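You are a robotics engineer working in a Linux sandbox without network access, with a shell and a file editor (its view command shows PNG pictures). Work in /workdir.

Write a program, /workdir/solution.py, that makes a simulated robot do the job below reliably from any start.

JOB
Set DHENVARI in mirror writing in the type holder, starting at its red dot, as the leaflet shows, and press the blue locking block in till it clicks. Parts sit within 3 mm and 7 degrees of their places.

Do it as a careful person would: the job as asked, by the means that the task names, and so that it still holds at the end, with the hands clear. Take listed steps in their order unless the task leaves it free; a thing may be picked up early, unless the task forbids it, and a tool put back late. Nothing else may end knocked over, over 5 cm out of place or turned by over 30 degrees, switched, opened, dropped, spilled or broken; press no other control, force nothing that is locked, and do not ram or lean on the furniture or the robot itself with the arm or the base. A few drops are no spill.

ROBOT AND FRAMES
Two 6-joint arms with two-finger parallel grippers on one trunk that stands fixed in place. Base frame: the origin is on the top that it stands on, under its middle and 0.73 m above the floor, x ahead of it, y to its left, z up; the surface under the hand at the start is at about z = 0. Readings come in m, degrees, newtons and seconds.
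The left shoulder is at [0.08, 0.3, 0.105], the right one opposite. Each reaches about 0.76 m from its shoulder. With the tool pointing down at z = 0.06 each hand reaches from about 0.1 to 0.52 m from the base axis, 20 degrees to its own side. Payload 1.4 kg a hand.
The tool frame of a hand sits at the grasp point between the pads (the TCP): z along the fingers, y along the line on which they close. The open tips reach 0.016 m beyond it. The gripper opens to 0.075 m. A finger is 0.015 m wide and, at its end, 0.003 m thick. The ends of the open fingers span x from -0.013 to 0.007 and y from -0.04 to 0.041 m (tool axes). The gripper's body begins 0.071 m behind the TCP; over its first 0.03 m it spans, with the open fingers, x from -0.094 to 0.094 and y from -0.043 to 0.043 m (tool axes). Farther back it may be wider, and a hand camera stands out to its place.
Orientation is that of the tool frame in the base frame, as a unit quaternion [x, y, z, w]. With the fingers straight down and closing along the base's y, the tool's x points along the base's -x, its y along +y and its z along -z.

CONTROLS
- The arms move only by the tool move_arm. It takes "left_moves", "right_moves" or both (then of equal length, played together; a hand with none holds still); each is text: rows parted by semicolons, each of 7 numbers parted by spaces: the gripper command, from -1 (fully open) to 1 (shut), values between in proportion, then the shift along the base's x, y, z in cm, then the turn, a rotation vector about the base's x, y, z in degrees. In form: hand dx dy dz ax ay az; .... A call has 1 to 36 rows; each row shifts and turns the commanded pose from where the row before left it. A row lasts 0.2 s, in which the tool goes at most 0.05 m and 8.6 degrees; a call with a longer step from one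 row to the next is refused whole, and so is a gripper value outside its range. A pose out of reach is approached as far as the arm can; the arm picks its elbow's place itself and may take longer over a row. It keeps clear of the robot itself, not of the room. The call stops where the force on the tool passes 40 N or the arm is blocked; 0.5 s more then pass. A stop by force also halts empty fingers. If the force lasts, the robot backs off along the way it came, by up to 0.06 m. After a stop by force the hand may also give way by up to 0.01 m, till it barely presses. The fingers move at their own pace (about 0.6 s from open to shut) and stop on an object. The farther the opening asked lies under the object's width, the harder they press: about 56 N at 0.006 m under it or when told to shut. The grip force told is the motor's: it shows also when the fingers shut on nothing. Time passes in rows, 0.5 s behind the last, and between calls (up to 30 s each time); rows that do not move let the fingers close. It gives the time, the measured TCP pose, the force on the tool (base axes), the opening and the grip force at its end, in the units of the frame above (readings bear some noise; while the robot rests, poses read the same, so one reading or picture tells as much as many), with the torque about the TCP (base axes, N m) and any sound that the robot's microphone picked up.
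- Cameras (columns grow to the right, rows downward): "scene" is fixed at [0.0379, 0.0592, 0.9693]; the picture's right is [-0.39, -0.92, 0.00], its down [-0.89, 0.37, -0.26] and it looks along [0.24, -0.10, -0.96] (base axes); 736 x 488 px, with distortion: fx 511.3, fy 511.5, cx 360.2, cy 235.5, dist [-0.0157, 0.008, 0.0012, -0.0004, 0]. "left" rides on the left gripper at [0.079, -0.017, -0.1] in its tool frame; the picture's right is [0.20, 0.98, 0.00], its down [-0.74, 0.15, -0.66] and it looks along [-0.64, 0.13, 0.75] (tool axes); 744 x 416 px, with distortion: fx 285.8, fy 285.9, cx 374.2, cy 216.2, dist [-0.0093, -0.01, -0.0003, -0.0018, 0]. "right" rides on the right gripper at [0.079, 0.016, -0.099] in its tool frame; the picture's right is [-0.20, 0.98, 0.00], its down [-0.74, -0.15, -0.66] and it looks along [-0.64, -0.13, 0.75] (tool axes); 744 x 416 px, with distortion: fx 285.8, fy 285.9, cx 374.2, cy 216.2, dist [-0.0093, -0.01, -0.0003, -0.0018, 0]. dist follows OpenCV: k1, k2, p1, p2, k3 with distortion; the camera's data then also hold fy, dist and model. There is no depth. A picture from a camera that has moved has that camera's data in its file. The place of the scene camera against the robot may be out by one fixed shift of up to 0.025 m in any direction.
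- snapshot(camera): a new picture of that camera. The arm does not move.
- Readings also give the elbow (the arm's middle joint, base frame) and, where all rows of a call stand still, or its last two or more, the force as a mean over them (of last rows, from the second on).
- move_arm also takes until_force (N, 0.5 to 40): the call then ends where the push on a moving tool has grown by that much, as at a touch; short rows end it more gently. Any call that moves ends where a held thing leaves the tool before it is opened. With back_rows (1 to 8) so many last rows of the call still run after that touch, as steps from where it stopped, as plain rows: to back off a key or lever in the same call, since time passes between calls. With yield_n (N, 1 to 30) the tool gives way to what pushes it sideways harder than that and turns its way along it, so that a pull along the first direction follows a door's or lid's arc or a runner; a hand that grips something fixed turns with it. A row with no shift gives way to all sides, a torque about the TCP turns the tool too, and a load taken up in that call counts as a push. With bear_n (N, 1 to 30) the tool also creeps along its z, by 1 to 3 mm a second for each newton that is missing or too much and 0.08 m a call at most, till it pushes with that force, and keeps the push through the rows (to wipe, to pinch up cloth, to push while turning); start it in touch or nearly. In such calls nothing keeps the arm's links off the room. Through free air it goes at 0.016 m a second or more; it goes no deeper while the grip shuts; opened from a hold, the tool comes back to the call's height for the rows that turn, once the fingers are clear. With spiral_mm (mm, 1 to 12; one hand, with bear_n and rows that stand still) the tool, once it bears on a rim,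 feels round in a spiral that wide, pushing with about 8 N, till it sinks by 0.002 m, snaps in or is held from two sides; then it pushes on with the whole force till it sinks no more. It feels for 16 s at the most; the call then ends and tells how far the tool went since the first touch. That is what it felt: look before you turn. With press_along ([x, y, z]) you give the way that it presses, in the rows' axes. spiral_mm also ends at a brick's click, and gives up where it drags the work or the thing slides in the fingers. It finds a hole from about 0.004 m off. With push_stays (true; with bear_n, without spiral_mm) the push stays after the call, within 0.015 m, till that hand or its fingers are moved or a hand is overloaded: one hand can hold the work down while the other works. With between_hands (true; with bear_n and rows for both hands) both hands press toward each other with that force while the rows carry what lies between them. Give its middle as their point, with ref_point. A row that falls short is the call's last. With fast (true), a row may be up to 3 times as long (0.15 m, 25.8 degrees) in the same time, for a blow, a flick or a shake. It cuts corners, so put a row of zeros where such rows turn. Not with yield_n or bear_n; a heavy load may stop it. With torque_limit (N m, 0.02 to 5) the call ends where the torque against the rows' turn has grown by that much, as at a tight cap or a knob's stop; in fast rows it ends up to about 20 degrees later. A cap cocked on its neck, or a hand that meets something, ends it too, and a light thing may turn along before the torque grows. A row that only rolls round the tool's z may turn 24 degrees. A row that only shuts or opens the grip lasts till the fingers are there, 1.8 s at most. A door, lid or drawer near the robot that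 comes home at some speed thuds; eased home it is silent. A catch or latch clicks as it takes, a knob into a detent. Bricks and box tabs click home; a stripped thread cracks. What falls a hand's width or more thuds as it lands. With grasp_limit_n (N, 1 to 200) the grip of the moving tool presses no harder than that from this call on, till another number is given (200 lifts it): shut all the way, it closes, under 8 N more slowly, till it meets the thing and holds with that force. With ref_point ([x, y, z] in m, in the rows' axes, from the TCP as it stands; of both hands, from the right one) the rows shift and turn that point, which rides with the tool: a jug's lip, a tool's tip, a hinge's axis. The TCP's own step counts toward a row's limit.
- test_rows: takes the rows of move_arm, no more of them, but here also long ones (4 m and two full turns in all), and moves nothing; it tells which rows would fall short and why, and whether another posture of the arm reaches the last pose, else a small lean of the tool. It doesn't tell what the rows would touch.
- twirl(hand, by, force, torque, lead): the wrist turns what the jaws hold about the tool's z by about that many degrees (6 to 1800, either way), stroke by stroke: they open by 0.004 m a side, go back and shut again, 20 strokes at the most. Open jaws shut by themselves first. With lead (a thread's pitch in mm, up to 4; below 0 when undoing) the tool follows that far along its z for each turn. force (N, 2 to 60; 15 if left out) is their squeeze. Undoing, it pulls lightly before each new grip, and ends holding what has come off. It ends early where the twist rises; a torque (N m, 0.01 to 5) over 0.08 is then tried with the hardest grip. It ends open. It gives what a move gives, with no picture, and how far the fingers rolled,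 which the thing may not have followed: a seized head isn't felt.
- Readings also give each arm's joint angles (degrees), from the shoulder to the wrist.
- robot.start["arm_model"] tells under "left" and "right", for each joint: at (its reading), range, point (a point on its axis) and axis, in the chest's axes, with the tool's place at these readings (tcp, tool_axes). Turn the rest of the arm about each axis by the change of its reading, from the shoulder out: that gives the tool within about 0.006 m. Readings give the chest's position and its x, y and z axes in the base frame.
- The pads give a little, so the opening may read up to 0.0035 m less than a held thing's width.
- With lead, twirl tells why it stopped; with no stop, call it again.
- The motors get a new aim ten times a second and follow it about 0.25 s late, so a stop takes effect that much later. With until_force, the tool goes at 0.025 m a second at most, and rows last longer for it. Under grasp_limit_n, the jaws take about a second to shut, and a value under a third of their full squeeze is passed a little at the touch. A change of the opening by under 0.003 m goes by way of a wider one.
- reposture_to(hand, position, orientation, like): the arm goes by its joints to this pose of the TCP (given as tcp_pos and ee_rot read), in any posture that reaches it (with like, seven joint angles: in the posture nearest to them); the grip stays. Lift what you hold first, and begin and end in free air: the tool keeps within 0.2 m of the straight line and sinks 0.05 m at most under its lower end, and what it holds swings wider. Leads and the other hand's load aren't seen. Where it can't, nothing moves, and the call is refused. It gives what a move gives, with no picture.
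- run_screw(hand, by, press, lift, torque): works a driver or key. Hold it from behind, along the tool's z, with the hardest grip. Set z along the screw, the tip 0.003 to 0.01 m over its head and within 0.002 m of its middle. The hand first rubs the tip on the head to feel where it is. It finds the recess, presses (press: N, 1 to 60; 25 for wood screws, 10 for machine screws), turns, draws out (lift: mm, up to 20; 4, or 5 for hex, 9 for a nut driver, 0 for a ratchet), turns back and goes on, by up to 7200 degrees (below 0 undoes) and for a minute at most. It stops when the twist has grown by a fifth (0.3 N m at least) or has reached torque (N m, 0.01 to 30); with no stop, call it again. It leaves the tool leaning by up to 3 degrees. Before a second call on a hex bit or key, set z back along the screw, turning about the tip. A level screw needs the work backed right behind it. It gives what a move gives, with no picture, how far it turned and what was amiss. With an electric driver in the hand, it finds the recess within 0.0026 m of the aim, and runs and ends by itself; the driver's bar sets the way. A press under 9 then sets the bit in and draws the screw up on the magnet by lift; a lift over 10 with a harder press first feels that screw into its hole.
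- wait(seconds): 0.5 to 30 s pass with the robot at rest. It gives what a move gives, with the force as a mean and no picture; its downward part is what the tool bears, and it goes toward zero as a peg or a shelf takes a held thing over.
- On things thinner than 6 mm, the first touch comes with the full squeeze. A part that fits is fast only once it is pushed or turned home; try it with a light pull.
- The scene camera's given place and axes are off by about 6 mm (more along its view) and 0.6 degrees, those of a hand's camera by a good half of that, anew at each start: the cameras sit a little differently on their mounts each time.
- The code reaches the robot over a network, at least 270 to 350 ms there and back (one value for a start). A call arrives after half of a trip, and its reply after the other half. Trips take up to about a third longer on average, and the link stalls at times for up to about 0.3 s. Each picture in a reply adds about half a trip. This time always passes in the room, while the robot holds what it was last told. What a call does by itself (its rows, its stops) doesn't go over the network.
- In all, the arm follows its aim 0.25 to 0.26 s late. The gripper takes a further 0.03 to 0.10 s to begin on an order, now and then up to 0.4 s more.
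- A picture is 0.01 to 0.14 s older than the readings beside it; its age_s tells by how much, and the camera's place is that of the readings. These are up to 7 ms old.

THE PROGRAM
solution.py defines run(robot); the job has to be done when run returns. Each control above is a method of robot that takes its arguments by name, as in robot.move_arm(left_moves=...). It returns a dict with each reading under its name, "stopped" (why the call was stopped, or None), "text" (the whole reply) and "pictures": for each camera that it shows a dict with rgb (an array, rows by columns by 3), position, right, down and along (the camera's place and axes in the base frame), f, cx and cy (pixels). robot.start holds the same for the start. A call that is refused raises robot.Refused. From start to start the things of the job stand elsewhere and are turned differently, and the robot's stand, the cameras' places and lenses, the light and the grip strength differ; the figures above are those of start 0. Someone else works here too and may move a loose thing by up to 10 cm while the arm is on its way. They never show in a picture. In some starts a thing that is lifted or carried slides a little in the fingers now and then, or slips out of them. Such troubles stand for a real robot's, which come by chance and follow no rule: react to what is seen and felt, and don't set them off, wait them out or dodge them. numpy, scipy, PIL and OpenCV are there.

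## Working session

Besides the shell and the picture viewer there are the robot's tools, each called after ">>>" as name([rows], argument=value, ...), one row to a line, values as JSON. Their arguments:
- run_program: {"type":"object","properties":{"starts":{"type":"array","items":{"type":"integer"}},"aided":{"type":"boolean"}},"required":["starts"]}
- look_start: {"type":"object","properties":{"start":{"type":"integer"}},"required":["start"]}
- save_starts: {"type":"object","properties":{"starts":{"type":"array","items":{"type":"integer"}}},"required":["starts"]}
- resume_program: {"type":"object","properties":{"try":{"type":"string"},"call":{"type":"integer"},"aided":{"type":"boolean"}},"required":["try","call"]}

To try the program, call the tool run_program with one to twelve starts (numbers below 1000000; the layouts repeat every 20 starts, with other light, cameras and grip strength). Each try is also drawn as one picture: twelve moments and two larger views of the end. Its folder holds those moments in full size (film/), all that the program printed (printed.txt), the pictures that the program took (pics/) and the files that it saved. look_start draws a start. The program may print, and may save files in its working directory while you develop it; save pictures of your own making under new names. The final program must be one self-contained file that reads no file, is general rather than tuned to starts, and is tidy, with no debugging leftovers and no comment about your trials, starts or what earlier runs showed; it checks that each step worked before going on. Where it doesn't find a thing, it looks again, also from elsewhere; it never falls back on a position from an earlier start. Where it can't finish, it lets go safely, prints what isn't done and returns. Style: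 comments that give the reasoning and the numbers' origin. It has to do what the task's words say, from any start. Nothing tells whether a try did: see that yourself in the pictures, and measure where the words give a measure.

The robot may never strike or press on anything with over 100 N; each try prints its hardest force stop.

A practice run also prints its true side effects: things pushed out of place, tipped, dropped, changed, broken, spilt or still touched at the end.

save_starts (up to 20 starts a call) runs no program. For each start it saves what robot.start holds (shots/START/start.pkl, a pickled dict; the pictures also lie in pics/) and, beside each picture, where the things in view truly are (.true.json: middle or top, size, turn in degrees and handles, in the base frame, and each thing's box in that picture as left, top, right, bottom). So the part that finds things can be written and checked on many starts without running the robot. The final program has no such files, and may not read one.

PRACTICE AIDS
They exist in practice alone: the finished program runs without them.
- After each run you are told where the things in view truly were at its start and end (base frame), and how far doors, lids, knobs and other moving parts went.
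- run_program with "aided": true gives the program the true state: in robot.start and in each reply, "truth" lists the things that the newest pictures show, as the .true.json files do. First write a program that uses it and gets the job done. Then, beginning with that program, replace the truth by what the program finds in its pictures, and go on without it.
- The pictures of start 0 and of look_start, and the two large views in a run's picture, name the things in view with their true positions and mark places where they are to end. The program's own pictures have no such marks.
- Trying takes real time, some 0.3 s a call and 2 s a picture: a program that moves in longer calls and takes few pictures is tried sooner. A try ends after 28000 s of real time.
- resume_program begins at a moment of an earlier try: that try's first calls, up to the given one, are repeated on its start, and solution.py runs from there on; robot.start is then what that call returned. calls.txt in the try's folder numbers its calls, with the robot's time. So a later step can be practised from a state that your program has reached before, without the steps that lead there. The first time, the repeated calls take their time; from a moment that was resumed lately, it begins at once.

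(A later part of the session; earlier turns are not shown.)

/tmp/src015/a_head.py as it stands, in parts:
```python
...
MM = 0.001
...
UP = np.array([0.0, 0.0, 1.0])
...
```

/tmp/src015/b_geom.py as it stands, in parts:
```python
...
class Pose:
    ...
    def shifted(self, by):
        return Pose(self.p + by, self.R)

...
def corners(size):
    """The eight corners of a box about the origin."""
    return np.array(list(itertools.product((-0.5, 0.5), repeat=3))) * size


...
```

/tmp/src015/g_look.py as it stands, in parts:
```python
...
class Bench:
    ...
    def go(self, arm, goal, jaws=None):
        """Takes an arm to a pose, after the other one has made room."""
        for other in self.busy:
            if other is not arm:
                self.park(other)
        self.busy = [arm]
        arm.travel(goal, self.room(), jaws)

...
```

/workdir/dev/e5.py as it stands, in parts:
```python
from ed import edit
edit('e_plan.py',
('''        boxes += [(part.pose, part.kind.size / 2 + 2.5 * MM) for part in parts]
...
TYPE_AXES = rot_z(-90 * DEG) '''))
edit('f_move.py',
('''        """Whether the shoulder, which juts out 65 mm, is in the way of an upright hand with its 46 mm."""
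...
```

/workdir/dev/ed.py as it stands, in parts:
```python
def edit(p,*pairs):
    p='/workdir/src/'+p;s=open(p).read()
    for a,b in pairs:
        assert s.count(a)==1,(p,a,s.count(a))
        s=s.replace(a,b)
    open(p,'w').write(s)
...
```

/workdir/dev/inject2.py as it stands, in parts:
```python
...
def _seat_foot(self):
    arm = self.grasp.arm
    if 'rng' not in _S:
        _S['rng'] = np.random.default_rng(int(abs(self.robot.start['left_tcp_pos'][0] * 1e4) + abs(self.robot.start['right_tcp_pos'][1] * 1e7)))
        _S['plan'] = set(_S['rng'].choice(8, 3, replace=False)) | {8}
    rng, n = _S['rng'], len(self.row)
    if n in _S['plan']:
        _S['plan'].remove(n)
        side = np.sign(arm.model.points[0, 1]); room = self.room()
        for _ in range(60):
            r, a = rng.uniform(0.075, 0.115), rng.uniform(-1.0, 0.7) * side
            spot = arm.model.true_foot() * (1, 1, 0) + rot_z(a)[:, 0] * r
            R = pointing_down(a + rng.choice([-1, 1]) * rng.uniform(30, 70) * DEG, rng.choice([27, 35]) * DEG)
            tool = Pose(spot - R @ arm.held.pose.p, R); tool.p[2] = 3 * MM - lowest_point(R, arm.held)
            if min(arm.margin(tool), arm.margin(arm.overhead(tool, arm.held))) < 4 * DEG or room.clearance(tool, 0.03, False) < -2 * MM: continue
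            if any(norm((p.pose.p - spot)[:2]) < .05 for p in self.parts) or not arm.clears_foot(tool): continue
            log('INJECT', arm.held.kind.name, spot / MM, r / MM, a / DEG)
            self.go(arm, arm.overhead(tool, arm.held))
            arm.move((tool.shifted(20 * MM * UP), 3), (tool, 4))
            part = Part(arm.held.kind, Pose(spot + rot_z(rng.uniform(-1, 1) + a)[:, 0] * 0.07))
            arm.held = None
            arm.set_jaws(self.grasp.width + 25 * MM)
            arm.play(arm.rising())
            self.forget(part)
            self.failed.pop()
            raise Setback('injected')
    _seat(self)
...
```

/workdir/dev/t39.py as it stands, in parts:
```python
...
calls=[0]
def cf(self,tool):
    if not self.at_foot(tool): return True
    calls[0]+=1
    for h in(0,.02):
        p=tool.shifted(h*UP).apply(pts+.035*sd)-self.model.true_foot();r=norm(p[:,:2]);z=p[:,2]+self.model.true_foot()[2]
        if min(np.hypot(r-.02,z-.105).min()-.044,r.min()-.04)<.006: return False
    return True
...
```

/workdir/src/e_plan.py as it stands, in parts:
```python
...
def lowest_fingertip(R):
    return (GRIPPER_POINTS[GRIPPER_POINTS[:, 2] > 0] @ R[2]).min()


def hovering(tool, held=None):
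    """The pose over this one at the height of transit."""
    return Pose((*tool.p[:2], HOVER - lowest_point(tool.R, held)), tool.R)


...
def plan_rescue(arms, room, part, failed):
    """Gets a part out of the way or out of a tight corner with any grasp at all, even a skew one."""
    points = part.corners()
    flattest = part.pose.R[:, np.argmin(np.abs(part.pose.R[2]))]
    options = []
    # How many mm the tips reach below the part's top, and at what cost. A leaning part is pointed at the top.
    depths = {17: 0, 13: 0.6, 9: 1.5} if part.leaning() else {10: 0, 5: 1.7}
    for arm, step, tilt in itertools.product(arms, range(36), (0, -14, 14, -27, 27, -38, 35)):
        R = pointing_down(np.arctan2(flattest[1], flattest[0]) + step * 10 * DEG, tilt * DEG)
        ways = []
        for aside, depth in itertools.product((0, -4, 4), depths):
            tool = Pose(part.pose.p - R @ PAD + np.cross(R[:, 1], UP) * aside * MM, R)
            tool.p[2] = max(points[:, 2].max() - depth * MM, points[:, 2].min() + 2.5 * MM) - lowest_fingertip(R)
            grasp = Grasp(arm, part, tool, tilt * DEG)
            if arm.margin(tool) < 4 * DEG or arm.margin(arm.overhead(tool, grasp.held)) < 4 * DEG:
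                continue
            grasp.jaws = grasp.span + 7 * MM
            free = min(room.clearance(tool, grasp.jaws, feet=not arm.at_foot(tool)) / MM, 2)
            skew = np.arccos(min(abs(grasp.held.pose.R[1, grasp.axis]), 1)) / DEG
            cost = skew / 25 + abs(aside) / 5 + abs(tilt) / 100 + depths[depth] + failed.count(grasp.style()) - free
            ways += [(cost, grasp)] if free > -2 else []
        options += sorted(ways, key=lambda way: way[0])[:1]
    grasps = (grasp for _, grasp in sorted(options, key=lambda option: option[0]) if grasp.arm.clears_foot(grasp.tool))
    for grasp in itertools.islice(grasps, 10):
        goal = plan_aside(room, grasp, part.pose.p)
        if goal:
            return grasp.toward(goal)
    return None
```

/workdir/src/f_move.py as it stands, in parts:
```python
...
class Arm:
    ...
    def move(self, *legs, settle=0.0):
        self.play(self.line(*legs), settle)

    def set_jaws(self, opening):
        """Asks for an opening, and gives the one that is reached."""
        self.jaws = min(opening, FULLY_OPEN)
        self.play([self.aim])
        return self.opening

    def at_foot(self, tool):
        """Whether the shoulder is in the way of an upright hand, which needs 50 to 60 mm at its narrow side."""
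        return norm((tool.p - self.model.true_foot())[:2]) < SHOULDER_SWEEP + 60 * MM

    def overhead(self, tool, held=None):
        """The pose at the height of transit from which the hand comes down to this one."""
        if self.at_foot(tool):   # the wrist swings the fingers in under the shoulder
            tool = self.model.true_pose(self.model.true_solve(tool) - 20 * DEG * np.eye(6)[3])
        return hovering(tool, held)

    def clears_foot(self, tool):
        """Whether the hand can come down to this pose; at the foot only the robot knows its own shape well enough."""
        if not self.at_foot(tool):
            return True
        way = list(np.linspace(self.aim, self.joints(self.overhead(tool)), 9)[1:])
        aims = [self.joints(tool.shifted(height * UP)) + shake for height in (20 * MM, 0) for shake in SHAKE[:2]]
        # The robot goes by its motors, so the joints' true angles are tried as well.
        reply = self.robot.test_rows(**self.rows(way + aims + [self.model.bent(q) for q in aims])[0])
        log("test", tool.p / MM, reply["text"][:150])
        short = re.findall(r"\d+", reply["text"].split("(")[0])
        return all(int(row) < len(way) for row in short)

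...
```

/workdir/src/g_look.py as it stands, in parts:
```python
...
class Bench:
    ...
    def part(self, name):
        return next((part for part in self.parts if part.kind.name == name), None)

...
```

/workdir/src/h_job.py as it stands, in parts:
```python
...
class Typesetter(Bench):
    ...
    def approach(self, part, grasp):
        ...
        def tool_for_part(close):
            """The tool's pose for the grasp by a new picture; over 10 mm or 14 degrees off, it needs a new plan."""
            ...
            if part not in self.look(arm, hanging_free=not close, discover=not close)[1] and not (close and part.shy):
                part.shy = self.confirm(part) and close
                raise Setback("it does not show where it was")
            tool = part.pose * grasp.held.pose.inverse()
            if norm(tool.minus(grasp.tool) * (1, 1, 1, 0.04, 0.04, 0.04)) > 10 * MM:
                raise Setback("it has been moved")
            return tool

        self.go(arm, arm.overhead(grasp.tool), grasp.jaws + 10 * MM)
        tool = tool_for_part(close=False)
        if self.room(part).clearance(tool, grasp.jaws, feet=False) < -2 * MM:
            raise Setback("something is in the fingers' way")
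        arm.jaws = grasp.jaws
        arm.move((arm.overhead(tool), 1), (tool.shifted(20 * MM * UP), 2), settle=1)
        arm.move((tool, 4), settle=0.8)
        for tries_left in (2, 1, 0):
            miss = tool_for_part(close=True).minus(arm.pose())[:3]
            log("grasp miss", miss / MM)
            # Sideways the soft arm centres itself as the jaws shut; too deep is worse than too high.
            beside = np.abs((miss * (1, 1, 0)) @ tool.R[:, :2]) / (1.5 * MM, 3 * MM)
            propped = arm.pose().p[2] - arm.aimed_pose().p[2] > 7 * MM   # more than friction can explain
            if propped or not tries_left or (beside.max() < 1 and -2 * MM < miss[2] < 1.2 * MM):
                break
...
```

```bash
cd /workdir/dev; cp -r ../src /tmp/src017; python - <<'E'
from ed import *
edit('f_move.py',
('''    def clears_foot(self, tool):
        """Whether the hand can come down to this pose; at the foot only the robot knows its own shape well enough."""
        if not self.at_foot(tool):
            return True
''','''    def clears_foot(self, tool, jaws):
        """Whether the hand can come down to this pose; at the foot only the robot knows its own shape well enough."""
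        if not self.at_foot(tool):
            return True
        if not 0 <= self.jaws - jaws < 4 * MM:   # the test takes the fingers as they stand
            self.set_jaws(jaws + 2 * MM)
'''))
edit('e_plan.py',
('''    grasps = (grasp for _, grasp in sorted(options, key=lambda option: option[0]) if grasp.arm.clears_foot(grasp.tool))
    for grasp in itertools.islice(grasps, 10):
''','''    grasps = [grasp for _, grasp in sorted(options, key=lambda option: option[0])]
    for grasp in itertools.islice((grasp for grasp in grasps if grasp.arm.clears_foot(grasp.tool, grasp.jaws)), 10):
'''))
edit('h_job.py',
('''        self.go(arm, arm.overhead(grasp.tool), grasp.jaws + 10 * MM)
        tool = tool_for_part(close=False)
''','''        at_foot = arm.at_foot(grasp.tool)
        self.go(arm, arm.overhead(grasp.tool), grasp.jaws + (0 if at_foot else 10 * MM))
        if at_foot:   # the camera sees the part only once the fingers have swung in
            arm.move((grasp.tool.shifted(20 * MM * UP), 4))
        tool = tool_for_part(close=False)
'''),
('''        arm.move((arm.overhead(tool), 1), (tool.shifted(20 * MM * UP), 2), settle=1)
''','''        arm.move(*([] if at_foot else [(hovering(tool), 1)]), (tool.shifted(20 * MM * UP), 2), settle=1)
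'''))
E
sed -i 's/not arm.clears_foot(tool)/not arm.clears_foot(tool, arm.jaws)/' inject2.py; cd ..; for d in runs/017_start106[57] runs/017_start107*; do echo == $d; grep -E "INJECT|SETBACK|PLAN|gripped|ERROR" $d/log.txt | grep -v "no way to get" | cut -c1-150 | awk '/INJECT/{n=7} n>0{print; n--}'; done | head -120
```

```text
== runs/017_start1065
163| INJECT V [-157.1  198.     0. ] 89.8716 38.8795
167| SETBACK V injected 
== runs/017_start1067
84| INJECT D [-172.3 -337.1    0. ] 105.909 40.3028
88| SETBACK D injected 
101| PLAN ? right 1 0. 0.027 0.02 1 (array([-125., -300.,    0.]), 120, 0)
105| SETBACK D it does not show where it was 
113| PLAN ? right 1 14. 0.027 0.02 1 (array([-125., -300.,    0.]), 0, 14)
119| gripped ? 0.02 0.02 [20.]
133| PLAN ? right 1 14. 0.034 0.02 1 (array([-65., -50.,  12.]), 150, 14)
203| INJECT H [-133.3  182.3    0. ] 104.0978 -5.6079
207| SETBACK H injected 
238| PLAN ? left 1 27. 0.027 0.02 1 (array([-125.,  200.,    0.]), 270, 27)
246| SETBACK H it does not show where it was 
258| PLAN ? left 1 0. 0.034 0.02 1 (array([-125.,  100.,    0.]), 210, 0)
264| gripped ? 0.02 0.0201 [20.1]
278| PLAN H left 1 -41. 0.034 0.02 1 (array([-65., 150.,  12.]), 210, 42)
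397| INJECT A [-161.4  111.9    0. ] 110.4931 -47.0297
401| SETBACK A injected 
411| PLAN A right 2 -41. 0.038 0.024 1 (array([-125.,   50.,    0.]), 0, -41)
420| SETBACK A it does not show where it was 
420| PLAN A right 2 -41. 0.038 0.024 1 (array([-125.,   50.,    0.]), 0, -41)
426| gripped A 0.024 0.0234 [23.4]
432| PLAN A right 1 -41. 0.034 0.02 1 (array([-65.,   0.,  12.]), 180, 42)
532| INJECT block [-126.1  210.8    0. ] 112.1415 9.2423
536| SETBACK block injected 
559| PLAN block left 2 14. 0.028 0.021 1 (array([-125.,  200.,    0.]), 90, 14)
565| gripped block 0.021 0.0212 [21.2]
571| PLAN block left 1 27. 0.034 0.02 1 (array([-125.,  100.,    0.]), 30, 27)
575| SETBACK block it does not show where it was 
575| PLAN block left 2 27. 0.035 0.021 1 (array([-65.,   0.,  12.]), 210, 27)
== runs/017_start1073
188| INJECT A [-98.1 353.3   0. ] 101.4245 5.1167
192| SETBACK A injected 
263| PLAN ? left 2 27. 0.031 0.024 1 (array([-65., 300.,  12.]), 90, 27)
271| gripped ? 0.024 0.0236 [23.6]
285| PLAN A left 2 0. 0.038 0.024 1 (array([-20., 150.,  12.]), 270, 0)
291| gripped A 0.024 0.0235 [23.5]
297| PLAN A left 0 41. 0.03 0.016 1 (array([-65.,  50.,  12.]), 300, -42)
339| INJECT R [-100.9 -288.7    0. ] 109.5883 -20.1812
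343| SETBACK R injected 
364| PLAN R right 0 14. 0.021 0.014 1 (array([ -65., -250.,   12.]), 60, 14)
372| gripped R 0.014 0.0139 [13.9]
378| PLAN R right 0 0. 0.028 0.014 1 (array([ -65., -150.,   12.]), 30, 0)
382| SETBACK R it does not show where it was 
386| PLAN R right 0 0. 0.028 0.014 1 (array([-65., -50.,  12.]), 0, 0)
432| INJECT I [-97.  372.3   0. ] 105.8792 15.3547
436| SETBACK I injected 
452| PLAN ? left 1 27. 0.027 0.02 1 (array([-65., 300.,  12.]), 60, 27)
458| gripped ? 0.02 0.02 [20.]
472| PLAN ? left 1 0. 0.034 0.02 1 (array([-65., 200.,  12.]), 0, 0)
478| gripped ? 0.02 0.0197 [19.7]
492| PLAN I right 1 41. 0.034 0.02 1 (array([-65., 150.,  12.]), 60, -42)
547| INJECT block [-115.5 -236.3    0. ] 90.0004 9.2801
549| SETBACK block the right arm was stopped: stopped in row 8 (right hand): the held thing left the tool; the commanded pose is now the measured one 
== runs/017_start1074
122| INJECT H [-181.8  209.9    0. ] 97.6917 -56.2067
126| SETBACK H injected 
137| PLAN H left 1 0. 0.027 0.02 1 (array([-125.,  200.,    0.]), 30, 0)
141| SETBACK H it does not show where it was 
145| PLAN H left 1 14. 0.027 0.02 1 (array([-125.,  200.,    0.]), 30, 14)
149| SETBACK H it does not show where it was 
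157| PLAN H left 1 27. 0.027 0.02 1 (array([-125.,  200.,    0.]), 240, 27)
221| INJECT E [-154.9 -254.1    0. ] 89.8274 32.7221
225| SETBACK E injected 
276| PLAN ? right 1 27. 0.0309 0.0239 1 (array([-125., -250.,    0.]), 120, 27)
282| gripped ? 0.02 0.02 [20.2]
296| PLAN E left 1 -41. 0.034 0.02 1 (array([ 25., 300.,  12.]), 90, 42)
305| SETBACK E it does not show where it was 
305| PLAN E left 1 -41. 0.034 0.02 1 (array([ 25., 300.,  12.]), 90, 42)
401| INJECT R [-149.3 -360.5    0. ] 99.9049 -35.6261
405| SETBACK R injected 
522| PLAN ? right 1 14. 0.0363 0.0293 1 (array([-125., -250.,    0.]), 120, 14)
526| SETBACK R it does not show where it was 
632| PLAN ? right 1 27. 0.0363 0.0293 1 (array([-125., -250.,    0.]), 120, 27)
640| gripped ? 0.02 0.02 [20.4]
654| PLAN R left 1 -41. 0.034 0.02 1 (array([ -65., -150.,   12.]), 180, 42)
745| INJECT block [-157.5 -244.     0. ] 93.3436 38.7004
749| SETBACK block injected 
761| PLAN block right 1 0. 0.027 0.02 1 (array([-125., -250.,    0.]), 120, 0)
765| SETBACK block it does not show where it was 
770| PLAN block right 1 14. 0.027 0.02 1 (array([-125., -250.,    0.]), 120, 14)
776| gripped block 0.02 0.02 [20.]
782| PLAN block right 1 0. 0.034 0.02 1 (array([-65.,   0.,  12.]), 150, 0)
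== runs/017_start1078
214| INJECT N [-143.6  240.5    0. ] 86.0129 -2.3159
215| SETBACK N the left arm was stopped: stopped in row 13 (left hand): the held thing left the tool; the commanded pose is now the measured one 
229| PLAN N left 0 -41. 0.029 0.015 1 (array([-65., 100.,  12.]), 210, 42)
235| gripped N 0.015 0.0158 [15.8]
241| PLAN N left 1 14. 0.034 0.02 -1 None
249| gripped N 0.02 0.0201 [20.1]
261| PLAN V right 0 0. 0.028 0.014 1 (array([ -65., -100.,   12.]), 90, 0)
367| INJECT A [-145.7  251.7    0. ] 84.4386 5.1801
371| SETBACK A injected 
441| PLAN ? left 1 14. 0.034 0.027 1 (array([-125.,  200.,    0.]), 60, 14)
449| gripped ? 0.02 0.02 [20.1]
463| PLAN ? left 1 0. 0.034 0.02 1 (array([-65.,  50.,  12.]), 0, 0)
469| gripped ? 0.02 0.0201 [20.1]
483| PLAN A right 1 41. 0.034 0.02 1 (array([-65.,  50.,  12.]), 30, -42)
667| INJECT R [-156.5 -390.1    0. ] 81.2856 -23.3576
671| SETBACK R injected 
763| PLAN R right 1 35. 0.034 0.027 1 (array([-125., -300.,    0.]), 120, 35)
768| SETBACK R it has been moved 
805| PLAN R right 1 27. 0.0309 0.0239 1 (array([-125., -300.,    0.]), 120, 27)
812| gripped R 0.02 0.0143 [14.3]
812| SETBACK R it lies otherwise than it looked 
```

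```bash
cd /workdir/dev; python - <<'E'
from ed import *
edit('h_job.py',
('''        if at_foot:   # the camera sees the part only once the fingers have swung in
            arm.move((grasp.tool.shifted(20 * MM * UP), 4))
''','''        if at_foot:   # the camera sees the part only once the fingers have swung in over it
            depth = part.corners()[:, 2].max() - grasp.tool.p[2] - lowest_fingertip(grasp.tool.R)
            arm.move((grasp.tool.shifted(max(depth + 6 * MM, 20 * MM) * UP), 4))
'''))
E
cd ..; sed -i 's/def cf(self,tool):/def cf(self,tool,jaws):/' dev/t39.py; export OMP_NUM_THREADS=1 OPENBLAS_NUM_THREADS=1; python dev/build.py dev dev/inject2.py
```

```text
2161 lines
```

>>> run_program(starts=[1064,1065,1078,1074,1082,1085,1089,1091], aided=true)

```text
start 1064: the program ran to its end; ended at 1328 s after 588 calls; force stops 0; side effects: none; picture: runs/020_start1064/film.png
truly, at the start (base frame, m): letter d slug middle [0.221, 0.225, 0.024], turned 18.0 degrees; letter h slug middle [0.286, 0.223, 0.024], turned -90.0 degrees; letter e slug middle [0.458, -0.031, 0.024], turned -176.0 degrees; letter n slug middle [0.332, 0.28, 0.024], turned -20.0 degrees; letter v slug middle [0.26, -0.248, 0.024], turned 75.0 degrees; letter a slug middle [0.378, 0.324, 0.024], turned -46.0 degrees; letter r slug middle [0.419, -0.19, 0.024], turned 164.0 degrees; letter i slug middle [0.227, 0.052, 0.024], turned -70.0 degrees; locking block middle [0.417, -0.081, 0.023], turned -138.0 degrees; blue t-shirt middle [0.605, -0.292, 0.044]; type kit board middle [0.343, 0.105, 0.018], turned -90.0 degrees; letter o slug middle [0.368, -0.09, 0.024], turned -90.0 degrees; type holder middle [0.348, 0.105, 0.023], turned -90.0 degrees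; letter s slug middle [0.288, -0.045, 0.024], turned -96.0 degrees; orange polishing cloth middle [0.566, 0.551, 0.021]; leaflet middle [0.6, 0.04, 0.133], turned -88.0 degrees
truly, at the end (base frame, m): letter d slug middle [0.303, 0.048, 0.036], turned -90.0 degrees; letter h slug middle [0.303, 0.062, 0.036], turned 90.0 degrees; letter e slug middle [0.303, 0.076, 0.036], turned -90.0 degrees; letter n slug middle [0.303, 0.09, 0.036], turned -90.0 degrees; letter v slug middle [0.303, 0.105, 0.036], turned -90.0 degrees; letter a slug middle [0.303, 0.12, 0.036], turned -90.0 degrees; letter r slug middle [0.303, 0.135, 0.036], turned -90.0 degrees; letter i slug middle [0.304, 0.145, 0.036], turned 90.0 degrees; locking block middle [0.303, 0.16, 0.035], turned 90.0 degrees; orange polishing cloth middle [0.566, 0.551, 0.021]; type holder middle [0.348, 0.105, 0.023], turned -90.0 degrees; type kit board middle [0.343, 0.105, 0.018], turned -90.0 degrees; blue t-shirt middle [0.605, -0.292, 0.044]; letter o slug middle [0.368, -0.09, 0.024], turned -90.0 degrees; letter s slug middle [0.288, -0.045, 0.024], turned -96.0 degrees
D: injected
A: injected
I: injected
block: injected
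DHENVARI is set, and the block has clicked in.

start 1065: the program ran to its end; ended at 1161 s after 485 calls; force stops 0; side effects: none; picture: runs/020_start1065/film.png
truly, at the start (base frame, m): letter d slug middle [0.248, 0.432, 0.024], turned 27.0 degrees; letter h slug middle [0.254, 0.38, 0.024], turned -56.0 degrees; letter e slug middle [0.408, 0.333, 0.024], turned 27.0 degrees; letter n slug middle [0.441, 0.27, 0.024], turned -99.0 degrees; letter v slug middle [0.289, -0.13, 0.024], turned 12.0 degrees; letter a slug middle [0.326, 0.434, 0.024], turned 16.0 degrees; letter r slug middle [0.391, -0.004, 0.024], turned -46.0 degrees; letter i slug middle [0.224, 0.129, 0.024], turned 54.0 degrees; locking block middle [0.293, -0.199, 0.023], turned -139.0 degrees; blue t-shirt middle [0.605, -0.242, 0.044]; letter o slug middle [0.368, -0.04, 0.024], turned -90.0 degrees; letter s slug middle [0.288, 0.005, 0.024], turned -96.0 degrees; type holder middle [0.348, 0.155, 0.023], turned -90.0 degrees; orange polishing cloth middle [0.566, 0.601, 0.021]; type kit board middle [0.343, 0.155, 0.018], turned -90.0 degrees
truly, at the end (base frame, m): letter d slug middle [0.303, 0.097, 0.036], turned -90.0 degrees; letter h slug middle [0.303, 0.112, 0.036], turned 90.0 degrees; letter e slug middle [0.303, 0.126, 0.036], turned -90.0 degrees; letter n slug middle [0.303, 0.14, 0.036], turned 90.0 degrees; letter v slug middle [0.303, 0.155, 0.036], turned -90.0 degrees; letter a slug middle [0.303, 0.17, 0.036], turned -90.0 degrees; letter r slug middle [0.303, 0.185, 0.036], turned -90.0 degrees; letter i slug middle [0.303, 0.195, 0.036], turned 90.0 degrees; locking block middle [0.303, 0.21, 0.035], turned -89.0 degrees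; orange polishing cloth middle [0.566, 0.601, 0.021]; type holder middle [0.348, 0.155, 0.023], turned -90.0 degrees; type kit board middle [0.343, 0.155, 0.018], turned -90.0 degrees; leaflet middle [0.597, 0.224, 0.133], turned -88.0 degrees; blue t-shirt middle [0.605, -0.242, 0.044]; letter o slug middle [0.368, -0.04, 0.024], turned -90.0 degrees
V: injected
R: injected
R: the left arm was stopped: row 3 (row 3: the arm would meet the robot's body; short by 0.02 m and 0.0 degrees)
I: injected
block: injected
DHENVARI is set, and the block has clicked in.

start 1078: the program ran to its end; ended at 1863 s after 754 calls; force stops 0; side effects: none; picture: runs/020_start1078/film.png
truly, at the start (base frame, m): letter d slug middle [0.217, 0.162, 0.024], turned -42.0 degrees; letter h slug middle [0.337, 0.376, 0.024], turned -179.0 degrees; letter e slug middle [0.394, 0.362, 0.024], turned -171.0 degrees; letter n slug middle [0.22, -0.022, 0.024], turned 1.0 degrees; letter v slug middle [0.224, -0.128, 0.024], turned 61.0 degrees; letter a slug middle [0.337, 0.208, 0.024], turned 141.0 degrees; letter r slug middle [0.431, -0.251, 0.024], turned 12.0 degrees; letter i slug middle [0.258, 0.271, 0.024], turned 156.0 degrees; locking block middle [0.243, -0.191, 0.023], turned 177.0 degrees; letter o slug middle [0.368, -0.14, 0.024], turned -90.0 degrees; blue t-shirt middle [0.605, -0.342, 0.044]; letter s slug middle [0.288, -0.095, 0.024], turned -96.0 degrees; type kit board middle [0.343, 0.055, 0.018], turned -90.0 degrees; type holder middle [0.348, 0.055, 0.023], turned -90.0 degrees; orange polishing cloth middle [0.566, 0.501, 0.021]; leaflet middle [0.622, 0.1, 0.133], turned -87.0 degrees
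truly, at the end (base frame, m): letter d slug middle [0.303, -0.002, 0.036], turned -90.0 degrees; letter h slug middle [0.303, 0.012, 0.036], turned 90.0 degrees; letter e slug middle [0.303, 0.026, 0.036], turned -90.0 degrees; letter n slug middle [0.303, 0.04, 0.036], turned -90.0 degrees; letter v slug middle [0.303, 0.055, 0.036], turned -90.0 degrees; letter a slug middle [0.303, 0.07, 0.036], turned -90.0 degrees; letter r slug middle [0.303, 0.085, 0.036], turned -90.0 degrees; letter i slug middle [0.303, 0.095, 0.036], turned 90.0 degrees; locking block middle [0.303, 0.11, 0.035], turned -90.0 degrees; orange polishing cloth middle [0.566, 0.501, 0.021]; letter o slug middle [0.368, -0.14, 0.024], turned -90.0 degrees; blue t-shirt middle [0.605, -0.342, 0.044]; letter s slug middle [0.288, -0.095, 0.024], turned -96.0 degrees; type holder middle [0.348, 0.055, 0.023], turned -90.0 degrees; type kit board middle [0.343, 0.055, 0.018], turned -90.0 degrees
H: it does not show where it was
H: the left arm was stopped: stopped in row 9 (left hand): the held thing left the tool; the commanded pose is now the measured one
N: injected
N: the right arm was stopped: stopped in row 9 (right hand): the held thing left the tool; the commanded pose is now the measured one
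A: the left arm was stopped: stopped in row 8 (left hand): the held thing left the tool; the commanded pose is now the measured one
A: injected
R: the right arm was stopped: stopped in row 15 (right hand): the held thing left the tool; the commanded pose is now the measured one
R: injected
R: it does not show where it was
block: injected
block: the left arm has no free way
DHENVARI is set, and the block has clicked in.

start 1074: the program ran to its end; ended at 1832 s after 751 calls; force stops 0; side effects: none; picture: runs/020_start1074/film.png
truly, at the start (base frame, m): letter d slug middle [0.352, 0.319, 0.024], turned -147.0 degrees; letter h slug middle [0.254, 0.175, 0.024], turned -103.0 degrees; letter e slug middle [0.429, -0.137, 0.024], turned -13.0 degrees; letter n slug middle [0.219, -0.174, 0.024], turned -7.0 degrees; letter v slug middle [0.399, -0.237, 0.024], turned -168.0 degrees; letter a slug middle [0.192, 0.109, 0.012], turned 180.0 degrees; letter r slug middle [0.437, -0.182, 0.024], turned -123.0 degrees; letter i slug middle [0.255, 0.286, 0.024], turned -30.0 degrees; locking block middle [0.395, -0.307, 0.023], turned 7.0 degrees; letter o slug middle [0.368, -0.19, 0.024], turned -90.0 degrees; letter s slug middle [0.288, -0.145, 0.024], turned -96.0 degrees; blue t-shirt middle [0.605, -0.392, 0.044]; orange polishing cloth middle [0.566, 0.451, 0.021]; type kit board middle [0.343, 0.005, 0.018], turned -90.0 degrees; leaflet middle [0.619, 0.065, 0.133], turned -93.0 degrees; type holder middle [0.348, 0.005, 0.023], turned -90.0 degrees
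truly, at the end (base frame, m): letter d slug middle [0.303, -0.052, 0.036], turned -90.0 degrees; letter h slug middle [0.303, -0.038, 0.036], turned -90.0 degrees; letter e slug middle [0.303, -0.024, 0.036], turned -90.0 degrees; letter n slug middle [0.303, -0.01, 0.036], turned 90.0 degrees; letter v slug middle [0.303, 0.005, 0.036], turned -90.0 degrees; letter a slug middle [0.303, 0.02, 0.036], turned -90.0 degrees; letter r slug middle [0.303, 0.035, 0.036], turned -90.0 degrees; letter i slug middle [0.303, 0.046, 0.036], turned -90.0 degrees; locking block middle [0.303, 0.06, 0.035], turned 91.0 degrees; orange polishing cloth middle [0.566, 0.451, 0.021]; letter o slug middle [0.368, -0.19, 0.024], turned -90.0 degrees; letter s slug middle [0.288, -0.145, 0.024], turned -96.0 degrees; blue t-shirt middle [0.605, -0.392, 0.044]
D: it does not show where it was
H: injected
E: injected
E: it does not show where it was
R: injected
R: it does not show where it was
R: it does not show where it was
R: it does not show where it was
block: injected
block: it does not show where it was
block: it did not click
block: it did not click
DHENVARI is set, and the block has clicked in.

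start 1082: the program ran to its end; ended at 1856 s after 758 calls; force stops 0; side effects: none; picture: runs/020_start1082/film.png
truly, at the start (base frame, m): letter d slug middle [0.187, 0.341, 0.007], turned -15.0 degrees; letter h slug middle [0.379, 0.422, 0.024], turned -56.0 degrees; letter e slug middle [0.226, 0.201, 0.024], turned 92.0 degrees; letter n slug middle [0.258, -0.082, 0.024], turned 97.0 degrees; letter v slug middle [0.411, -0.169, 0.024], turned -7.0 degrees; letter a slug middle [0.244, 0.289, 0.024], turned 177.0 degrees; letter r slug middle [0.19, -0.173, 0.012], turned -12.0 degrees; letter i slug middle [0.224, -0.004, 0.024], turned -59.0 degrees; locking block middle [0.439, -0.033, 0.023], turned -86.0 degrees; type kit board middle [0.343, 0.105, 0.018], turned -90.0 degrees; blue t-shirt middle [0.605, -0.292, 0.044]; type holder middle [0.348, 0.105, 0.023], turned -90.0 degrees; letter o slug middle [0.368, -0.09, 0.024], turned -90.0 degrees; leaflet middle [0.622, 0.18, 0.133], turned -89.0 degrees; letter s slug middle [0.288, -0.045, 0.024], turned -96.0 degrees; orange polishing cloth middle [0.566, 0.551, 0.021]
truly, at the end (base frame, m): letter d slug middle [0.303, 0.047, 0.036], turned -90.0 degrees; letter h slug middle [0.303, 0.062, 0.036], turned 90.0 degrees; letter e slug middle [0.303, 0.076, 0.036], turned -90.0 degrees; letter n slug middle [0.303, 0.09, 0.036], turned 90.0 degrees; letter v slug middle [0.303, 0.104, 0.036], turned -90.0 degrees; letter a slug middle [0.304, 0.119, 0.036], turned -90.0 degrees; letter r slug middle [0.303, 0.134, 0.036], turned -90.0 degrees; letter i slug middle [0.303, 0.145, 0.036], turned 90.0 degrees; locking block middle [0.303, 0.159, 0.035], turned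 -90.0 degrees; orange polishing cloth middle [0.566, 0.551, 0.021]; type holder middle [0.348, 0.104, 0.023], turned -90.0 degrees; type kit board middle [0.343, 0.105, 0.018], turned -90.0 degrees; blue t-shirt middle [0.605, -0.292, 0.044]; letter o slug middle [0.368, -0.09, 0.024], turned -90.0 degrees; letter s slug middle [0.288, -0.045, 0.024], turned -96.0 degrees; leaflet middle [0.622, 0.18, 0.133], turned -89.0 degrees
D: it does not show where it was
H: the left arm was stopped: stopped in row 13 (left hand): the held thing left the tool; the commanded pose is now the measured one
N: it does not show where it was
A: injected
R: injected
block: injected
block: it did not click
block: it did not click
block: the left arm has no free way
block: the left arm has no free way
block: it does not show where it was
block: the left arm was stopped: stopped in row 9 (left hand): the held thing left the tool; the commanded pose is now the measured one
block: it lies otherwise than it looked
block: it does not show where it was
DHENVARI is set, and the block has clicked in.

start 1085: the program ran to its end; ended at 1626 s after 669 calls; force stops 0; side effects: none; picture: runs/020_start1085/film.png
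truly, at the start (base frame, m): letter d slug middle [0.248, 0.432, 0.024], turned 27.0 degrees; letter h slug middle [0.254, 0.38, 0.024], turned -56.0 degrees; letter e slug middle [0.408, 0.333, 0.024], turned 27.0 degrees; letter n slug middle [0.441, 0.27, 0.024], turned -99.0 degrees; letter v slug middle [0.289, -0.13, 0.024], turned 12.0 degrees; letter a slug middle [0.326, 0.434, 0.024], turned 16.0 degrees; letter r slug middle [0.391, -0.004, 0.024], turned -46.0 degrees; letter i slug middle [0.224, 0.129, 0.024], turned 54.0 degrees; locking block middle [0.293, -0.199, 0.023], turned -139.0 degrees; blue t-shirt middle [0.605, -0.242, 0.044]; letter o slug middle [0.368, -0.04, 0.024], turned -90.0 degrees; letter s slug middle [0.288, 0.005, 0.024], turned -96.0 degrees; type holder middle [0.348, 0.155, 0.023], turned -90.0 degrees; orange polishing cloth middle [0.566, 0.601, 0.021]; type kit board middle [0.343, 0.155, 0.018], turned -90.0 degrees
truly, at the end (base frame, m): letter d slug middle [0.303, 0.097, 0.036], turned -90.0 degrees; letter h slug middle [0.303, 0.112, 0.036], turned 90.0 degrees; letter e slug middle [0.303, 0.126, 0.036], turned -90.0 degrees; letter n slug middle [0.304, 0.14, 0.036], turned -90.0 degrees; letter v slug middle [0.303, 0.155, 0.036], turned -90.0 degrees; letter a slug middle [0.304, 0.17, 0.036], turned -90.0 degrees; letter r slug middle [0.303, 0.185, 0.036], turned -90.0 degrees; letter i slug middle [0.303, 0.195, 0.036], turned 90.0 degrees; locking block middle [0.303, 0.21, 0.035], turned -90.0 degrees; type holder middle [0.348, 0.155, 0.023], turned -90.0 degrees; orange polishing cloth middle [0.566, 0.601, 0.021]; type kit board middle [0.343, 0.155, 0.018], turned -90.0 degrees; leaflet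 middle [0.597, 0.224, 0.133], turned -88.0 degrees; blue t-shirt middle [0.605, -0.242, 0.044]; letter o slug middle [0.368, -0.04, 0.024], turned -90.0 degrees
E: injected
A: the left arm was stopped: stopped in row 10 (left hand): the held thing left the tool; the commanded pose is now the measured one
R: injected
R: the left arm was stopped: stopped in row 9 (left hand): the held thing left the tool; the commanded pose is now the measured one
I: injected
block: injected
block: the left arm was stopped: stopped in row 10 (left hand): the held thing left the tool; the commanded pose is now the measured one
DHENVARI is set, and the block has clicked in.

start 1089: the program ran to its end; ended at 2172 s after 1262 calls; force stops 0; side effects: none; picture: runs/020_start1089/film.png
truly, at the start (base frame, m): letter d slug middle [0.421, 0.174, 0.024], turned -37.0 degrees; letter h slug middle [0.358, 0.202, 0.024], turned -156.0 degrees; letter e slug middle [0.375, 0.296, 0.024], turned 24.0 degrees; letter n slug middle [0.22, 0.109, 0.024], turned -76.0 degrees; letter v slug middle [0.442, -0.133, 0.024], turned -34.0 degrees; letter a slug middle [0.199, 0.198, 0.012], turned 28.0 degrees; letter r slug middle [0.265, -0.323, 0.024], turned -148.0 degrees; letter i slug middle [0.235, 0.078, 0.024], turned -111.0 degrees; locking block middle [0.403, -0.187, 0.023], turned 178.0 degrees; letter o slug middle [0.368, -0.19, 0.024], turned -90.0 degrees; letter s slug middle [0.288, -0.145, 0.024], turned -96.0 degrees; blue t-shirt middle [0.605, -0.392, 0.044]; orange polishing cloth middle [0.566, 0.451, 0.021]; type kit board middle [0.343, 0.005, 0.018], turned -90.0 degrees; type holder middle [0.348, 0.005, 0.023], turned -90.0 degrees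; leaflet middle [0.605, 0.026, 0.133], turned -85.0 degrees
truly, at the end (base frame, m): letter d slug middle [0.303, -0.053, 0.036], turned -90.0 degrees; letter h slug middle [0.303, -0.038, 0.036], turned 90.0 degrees; letter e slug middle [0.303, -0.024, 0.036], turned -90.0 degrees; letter n slug middle [0.303, -0.01, 0.036], turned -90.0 degrees; letter v slug middle [0.303, 0.004, 0.036], turned -90.0 degrees; letter a slug middle [0.303, 0.019, 0.036], turned -90.0 degrees; letter r slug middle [0.303, 0.034, 0.036], turned -90.0 degrees; letter i slug middle [0.304, 0.045, 0.036], turned -90.0 degrees; locking block middle [0.303, 0.059, 0.035], turned -90.0 degrees; letter o slug middle [0.368, -0.19, 0.024], turned -90.0 degrees; orange polishing cloth middle [0.566, 0.451, 0.021]; letter s slug middle [0.288, -0.145, 0.024], turned -96.0 degrees; blue t-shirt middle [0.605, -0.392, 0.044]
N: injected
N: the left arm was stopped: row 2 (row 2: the arm would meet the robot's body; short by 0.015 m and 0.0 degrees)
N: the left arm was stopped: row 3 (row 3: the arm would meet the robot's body; short by 0.017 m and 0.0 degrees)
N: the left arm was stopped: row 2 (row 2: the arm would meet the robot's body; short by 0.015 m and 0.0 degrees)
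V: injected
V: there is no way to get hold of it
V: there is no way to get hold of it
V: there is no way to get hold of it
V: it does not show where it was
R: injected
R: the right arm was stopped: stopped in row 11 (right hand): the held thing left the tool; the commanded pose is now the measured one
block: injected
block: it did not click
block: it did not click
DHENVARI is set, and the block has clicked in.

start 1091: the program ran to its end; ended at 1551 s after 645 calls; force stops 0; side effects: none; picture: runs/020_start1091/film.png
truly, at the start (base frame, m): letter d slug middle [0.236, -0.016, 0.024], turned -5.0 degrees; letter h slug middle [0.441, 0.293, 0.024], turned 2.0 degrees; letter e slug middle [0.22, 0.158, 0.024], turned -174.0 degrees; letter n slug middle [0.4, -0.254, 0.024], turned 160.0 degrees; letter v slug middle [0.224, -0.151, 0.024], turned -150.0 degrees; letter a slug middle [0.316, 0.313, 0.024], turned -152.0 degrees; letter r slug middle [0.443, -0.162, 0.024], turned 161.0 degrees; letter i slug middle [0.189, 0.096, 0.012], turned -95.0 degrees; locking block middle [0.243, -0.25, 0.023], turned -66.0 degrees; letter o slug middle [0.368, -0.19, 0.024], turned -90.0 degrees; letter s slug middle [0.288, -0.145, 0.024], turned -96.0 degrees; blue t-shirt middle [0.605, -0.392, 0.044]; orange polishing cloth middle [0.566, 0.451, 0.021]; leaflet middle [0.614, 0.09, 0.133], turned -85.0 degrees; type kit board middle [0.343, 0.005, 0.018], turned -90.0 degrees; type holder middle [0.348, 0.005, 0.023], turned -90.0 degrees
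truly, at the end (base frame, m): letter d slug middle [0.303, -0.052, 0.036], turned -90.0 degrees; letter h slug middle [0.304, -0.038, 0.036], turned -90.0 degrees; letter e slug middle [0.304, -0.024, 0.036], turned -90.0 degrees; letter n slug middle [0.303, -0.01, 0.036], turned -90.0 degrees; letter v slug middle [0.303, 0.005, 0.036], turned -90.0 degrees; letter a slug middle [0.303, 0.02, 0.036], turned -90.0 degrees; letter r slug middle [0.304, 0.035, 0.036], turned -90.0 degrees; letter i slug middle [0.303, 0.046, 0.036], turned -90.0 degrees; locking block middle [0.303, 0.06, 0.035], turned 90.0 degrees; orange polishing cloth middle [0.566, 0.451, 0.021]; letter o slug middle [0.368, -0.19, 0.024], turned -90.0 degrees; letter s slug middle [0.288, -0.145, 0.024], turned -96.0 degrees; blue t-shirt middle [0.605, -0.392, 0.044]
D: injected
D: it does not show where it was
A: injected
R: injected
R: it does not show where it was
I: it does not show where it was
block: injected
block: it did not click
block: it did not click
DHENVARI is set, and the block has clicked in.
```

```bash
cd /workdir; cp -r src /tmp/src020; grep -n -E "INJECT|SETBACK|PLAN|gripped" runs/020_start1089/log.txt | cut -c1-170 | sed -n 6,50p; n=$(grep -n "would meet" runs/020_start1089/log.txt | grep SETBACK | head -1 | cut -d: -f1); sed -n "$((n-14)),$((n+22))p" runs/020_start1089/log.txt | cut -c1-230
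```

```text
218:118| gripped E 0.02 0.0201 [20.1]
246:130| PLAN N left 1 0. 0.034 0.02 -1 None
258:136| gripped N 0.02 0.02 [20.]
261:137| INJECT N [-145.1  315.7    0. ] 112.3794 10.5033
266:141| SETBACK N injected 
279:148| PLAN N left 1 0. 0.027 0.02 1 (array([-125.,  300.,    0.]), 300, 0)
292:155| gripped N 0.02 0.0202 [20.2]
304:161| PLAN N left 1 0. 0.034 0.02 -1 None
311:164| SETBACK N the left arm was stopped: row 2 (row 2: the arm would meet the robot's body; short by 0.015 m and 0.0 degrees) 
312:164| PLAN N left 1 -14. 0.034 0.02 1 None
320:168| SETBACK N the left arm was stopped: row 3 (row 3: the arm would meet the robot's body; short by 0.017 m and 0.0 degrees) 
321:168| PLAN N left 1 -27. 0.034 0.02 1 None
329:172| SETBACK N the left arm was stopped: row 2 (row 2: the arm would meet the robot's body; short by 0.015 m and 0.0 degrees) 
330:172| PLAN N left 1 0. 0.034 0.02 -1 None
343:179| gripped N 0.02 0.0198 [19.8]
371:191| PLAN V right 1 14. 0.034 0.02 -1 (array([  70., -100.,   12.]), 120, 14)
389:200| gripped V 0.02 0.0199 [19.9]
401:206| PLAN V right 1 0. 0.034 0.02 -1 None
423:216| gripped V 0.02 0.0202 [20.2]
426:217| INJECT V [-181.9 -348.7    0. ] 76.857 -33.6246
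431:221| SETBACK V injected 
771:405| SETBACK V there is no way to get hold of it 
1126:598| SETBACK V there is no way to get hold of it 
1459:776| SETBACK V there is no way to get hold of it 
1583:844| PLAN V right 1 35. 0.0309 0.0239 1 (array([-125., -250.,    0.]), 120, 35)
1596:851| gripped V 0.02 0.02 [20.1]
1608:857| PLAN V left 1 -41. 0.034 0.02 1 (array([ -65., -150.,   12.]), 180, 42)
1624:866| SETBACK V it does not show where it was 
1625:866| PLAN V left 1 -41. 0.034 0.02 1 (array([ -65., -150.,   12.]), 180, 42)
1637:872| gripped V 0.02 0.0201 [20.1]
1649:878| PLAN V right 1 0. 0.034 0.02 -1 None
1662:885| gripped V 0.02 0.02 [20.]
1690:897| PLAN A left 1 0. 0.034 0.02 -1 None
1703:904| gripped A 0.02 0.0199 [19.9]
1731:916| PLAN R right 1 -14. 0.034 0.02 1 None
1744:923| gripped R 0.02 0.0201 [20.1]
1747:924| INJECT R [-168.8 -329.1    0. ] 80.0365 -17.3425
1752:928| SETBACK R injected 
1796:951| PLAN R right 1 14. 0.027 0.02 1 (array([-125., -300.,    0.]), 90, 14)
1809:958| gripped R 0.02 0.02 [20.]
1811:959| SETBACK R the right arm was stopped: stopped in row 11 (right hand): the held thing left the tool; the commanded pose is now the measured one 
1842:973| PLAN ? right 1 0. 0.034 0.02 1 (array([ -65., -150.,   12.]), 0, 0)
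1854:979| gripped ? 0.02 0.0202 [20.2]
1885:993| PLAN R right 1 41. 0.034 0.02 1 (array([-65., -50.,  12.]), 30, -42)
1897:999| gripped R 0.02 0.0199 [19.9]
157| true N(-122 300 79|-59 t1) A(-104 193 12|28 t0)
158| play left 14 t 355.8 tcp [-125.3  300.8   30.2] off [-0.2  0.6  2.5 -0.1  0.2  0.3] F [-2.0, -1.8, 3.2] op 0.0192 
159| play left 1 t 357.1 tcp [-125.1  301.    30.3] off [ 0.   0.8  2.5 -0.1  0.2 -0.1] F [-1.4, -1.0, 0.6] op 0.0339 
160| play left 4 t 358.8 tcp [-125.5  300.6   79.3] off [-0.4  0.3 -2.7  0.   0.7 -0.4] F [0.3, 0.4, -1.7] op 0.0339 
161| locate left 0.8 [ 0.9 -0.1  0.  -0.1  0.  -0.1]
161| seen N(-126.1 300.1 12.0|120 up|0.99 0.68)
161| true N(-127 300 12|-60 t0) A(-104 193 12|28 t0)
161| PLAN N left 1 0. 0.034 0.02 -1 None
162| play left 31 t 367.6 tcp [-119.8  296.8   85.3] off [ 3.4  1.9  3.3  0.1 -0.8 -0.7] F [2.7, -1.0, 1.9] op 0.044 
163| locate left 0.86 [ 0.  -0.1 -0.1 -0.1  0.1 -0.2]
163| seen N(-126.6 300.0 12.0|120 up|0.98 0.82)
163| true N(-127 300 12|-60 t0) A(-104 193 12|28 t0) I(-68 73 24|-111 t0)
164| EXTRA {'left hand out of reach, approached as far as the arm can': "row 2 (row 2: the arm would meet the robot's body; short by 0.015 m and 0.0 degrees)"}
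164| play left 11 t 369.9 tcp [-121.6  297.    83. ] off [ 2.   2.2 34.   0.1 -0.2 -0.3] F [0.9, 0.1, 1.7] op 0.034 
164| SETBACK N the left arm was stopped: row 2 (row 2: the arm would meet the robot's body; short by 0.015 m and 0.0 degrees) 
164| PLAN N left 1 -14. 0.034 0.02 1 None
165| play left 9 t 372.9 tcp [-123.8  296.9   80.9] off [-2.1 -0.1 -2.1  0.   0.5  0.3] F [-1.3, -1.3, -0.6] op 0.034 
166| play left 33 t 381.2 tcp [-130.6  306.5   83.2] off [-0.2 -0.   1.   0.4  0.3 -0.1] F [2.1, -1.6, 1.4] op 0.0438 
167| locate left 0.65 [ 1.1 -0.6  0.1 -0.1  0.  -0.2]
167| seen N(-125.9 299.7 12.0|-60 up|0.98 0.65)
167| true N(-127 300 12|-60 t0) A(-104 193 12|28 t0)
168| EXTRA {'left hand out of reach, approached as far as the arm can': "row 3 (row 3: the arm would meet the robot's body; short by 0.017 m and 0.0 degrees)"}
168| play left 11 t 383.7 tcp [-130.2  305.9   70.6] off [-0.5 -0.4 21.3  0.4  0.3  0.1] F [1.1, -0.7, 1.2] op 0.034 
168| SETBACK N the left arm was stopped: row 3 (row 3: the arm would meet the robot's body; short by 0.017 m and 0.0 degrees) 
168| PLAN N left 1 -27. 0.034 0.02 1 None
169| play left 12 t 387.5 tcp [-130.   304.7   79.8] off [ 0.2 -1.1 -2.5 -0.6  0.3 -0.5] F [-0.2, 1.6, -0.2] op 0.034 
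170| play left 5 t 389.4 tcp [-126.8  310.1   83.5] off [ 3.2  3.5  1.9  0.8 -0.4  0.3] F [2.1, -0.8, 1.8] op 0.0438 
171| locate left 0.63 [ 0.6 -0.5  0.3  0.  -0.4 -0.2]
171| seen N(-125.6 299.7 12.0|-60 up|0.97 0.62)
171| true N(-127 300 12|-60 t0) A(-104 193 12|28 t0)
172| EXTRA {'left hand out of reach, approached as far as the arm can': "row 2 (row 2: the arm would meet the robot's body; short by 0.015 m and 0.0 degrees)"}
172| play left 11 t 392.2 tcp [-128.7  309.5   81.9] off [ 1.   2.8 33.3  0.4 -0.2  0.3] F [0.7, -0.3, 1.4] op 0.0337 
172| SETBACK N the left arm was stopped: row 2 (row 2: the arm would meet the robot's body; short by 0.015 m and 0.0 degrees) 
172| PLAN N left 1 0. 0.034 0.02 -1 None
173| play left 9 t 395.2 tcp [-128.9  306.5   80.5] off [-0.2 -3.  -1.4 -0.8  0.4 -0. ] F [-0.3, 0.1, 1.1] op 0.0337 
174| play left 9 t 398.1 tcp [-132.2  305.2   80.8] off [-3.6  0.3 -1.2  0.1  0.6 -0.5] F [-1.3, 2.4, -1.8] op 0.0439 
175| locate left 0.8 [ 0.3  0.   0.  -0.1  0.2  0. ]
```

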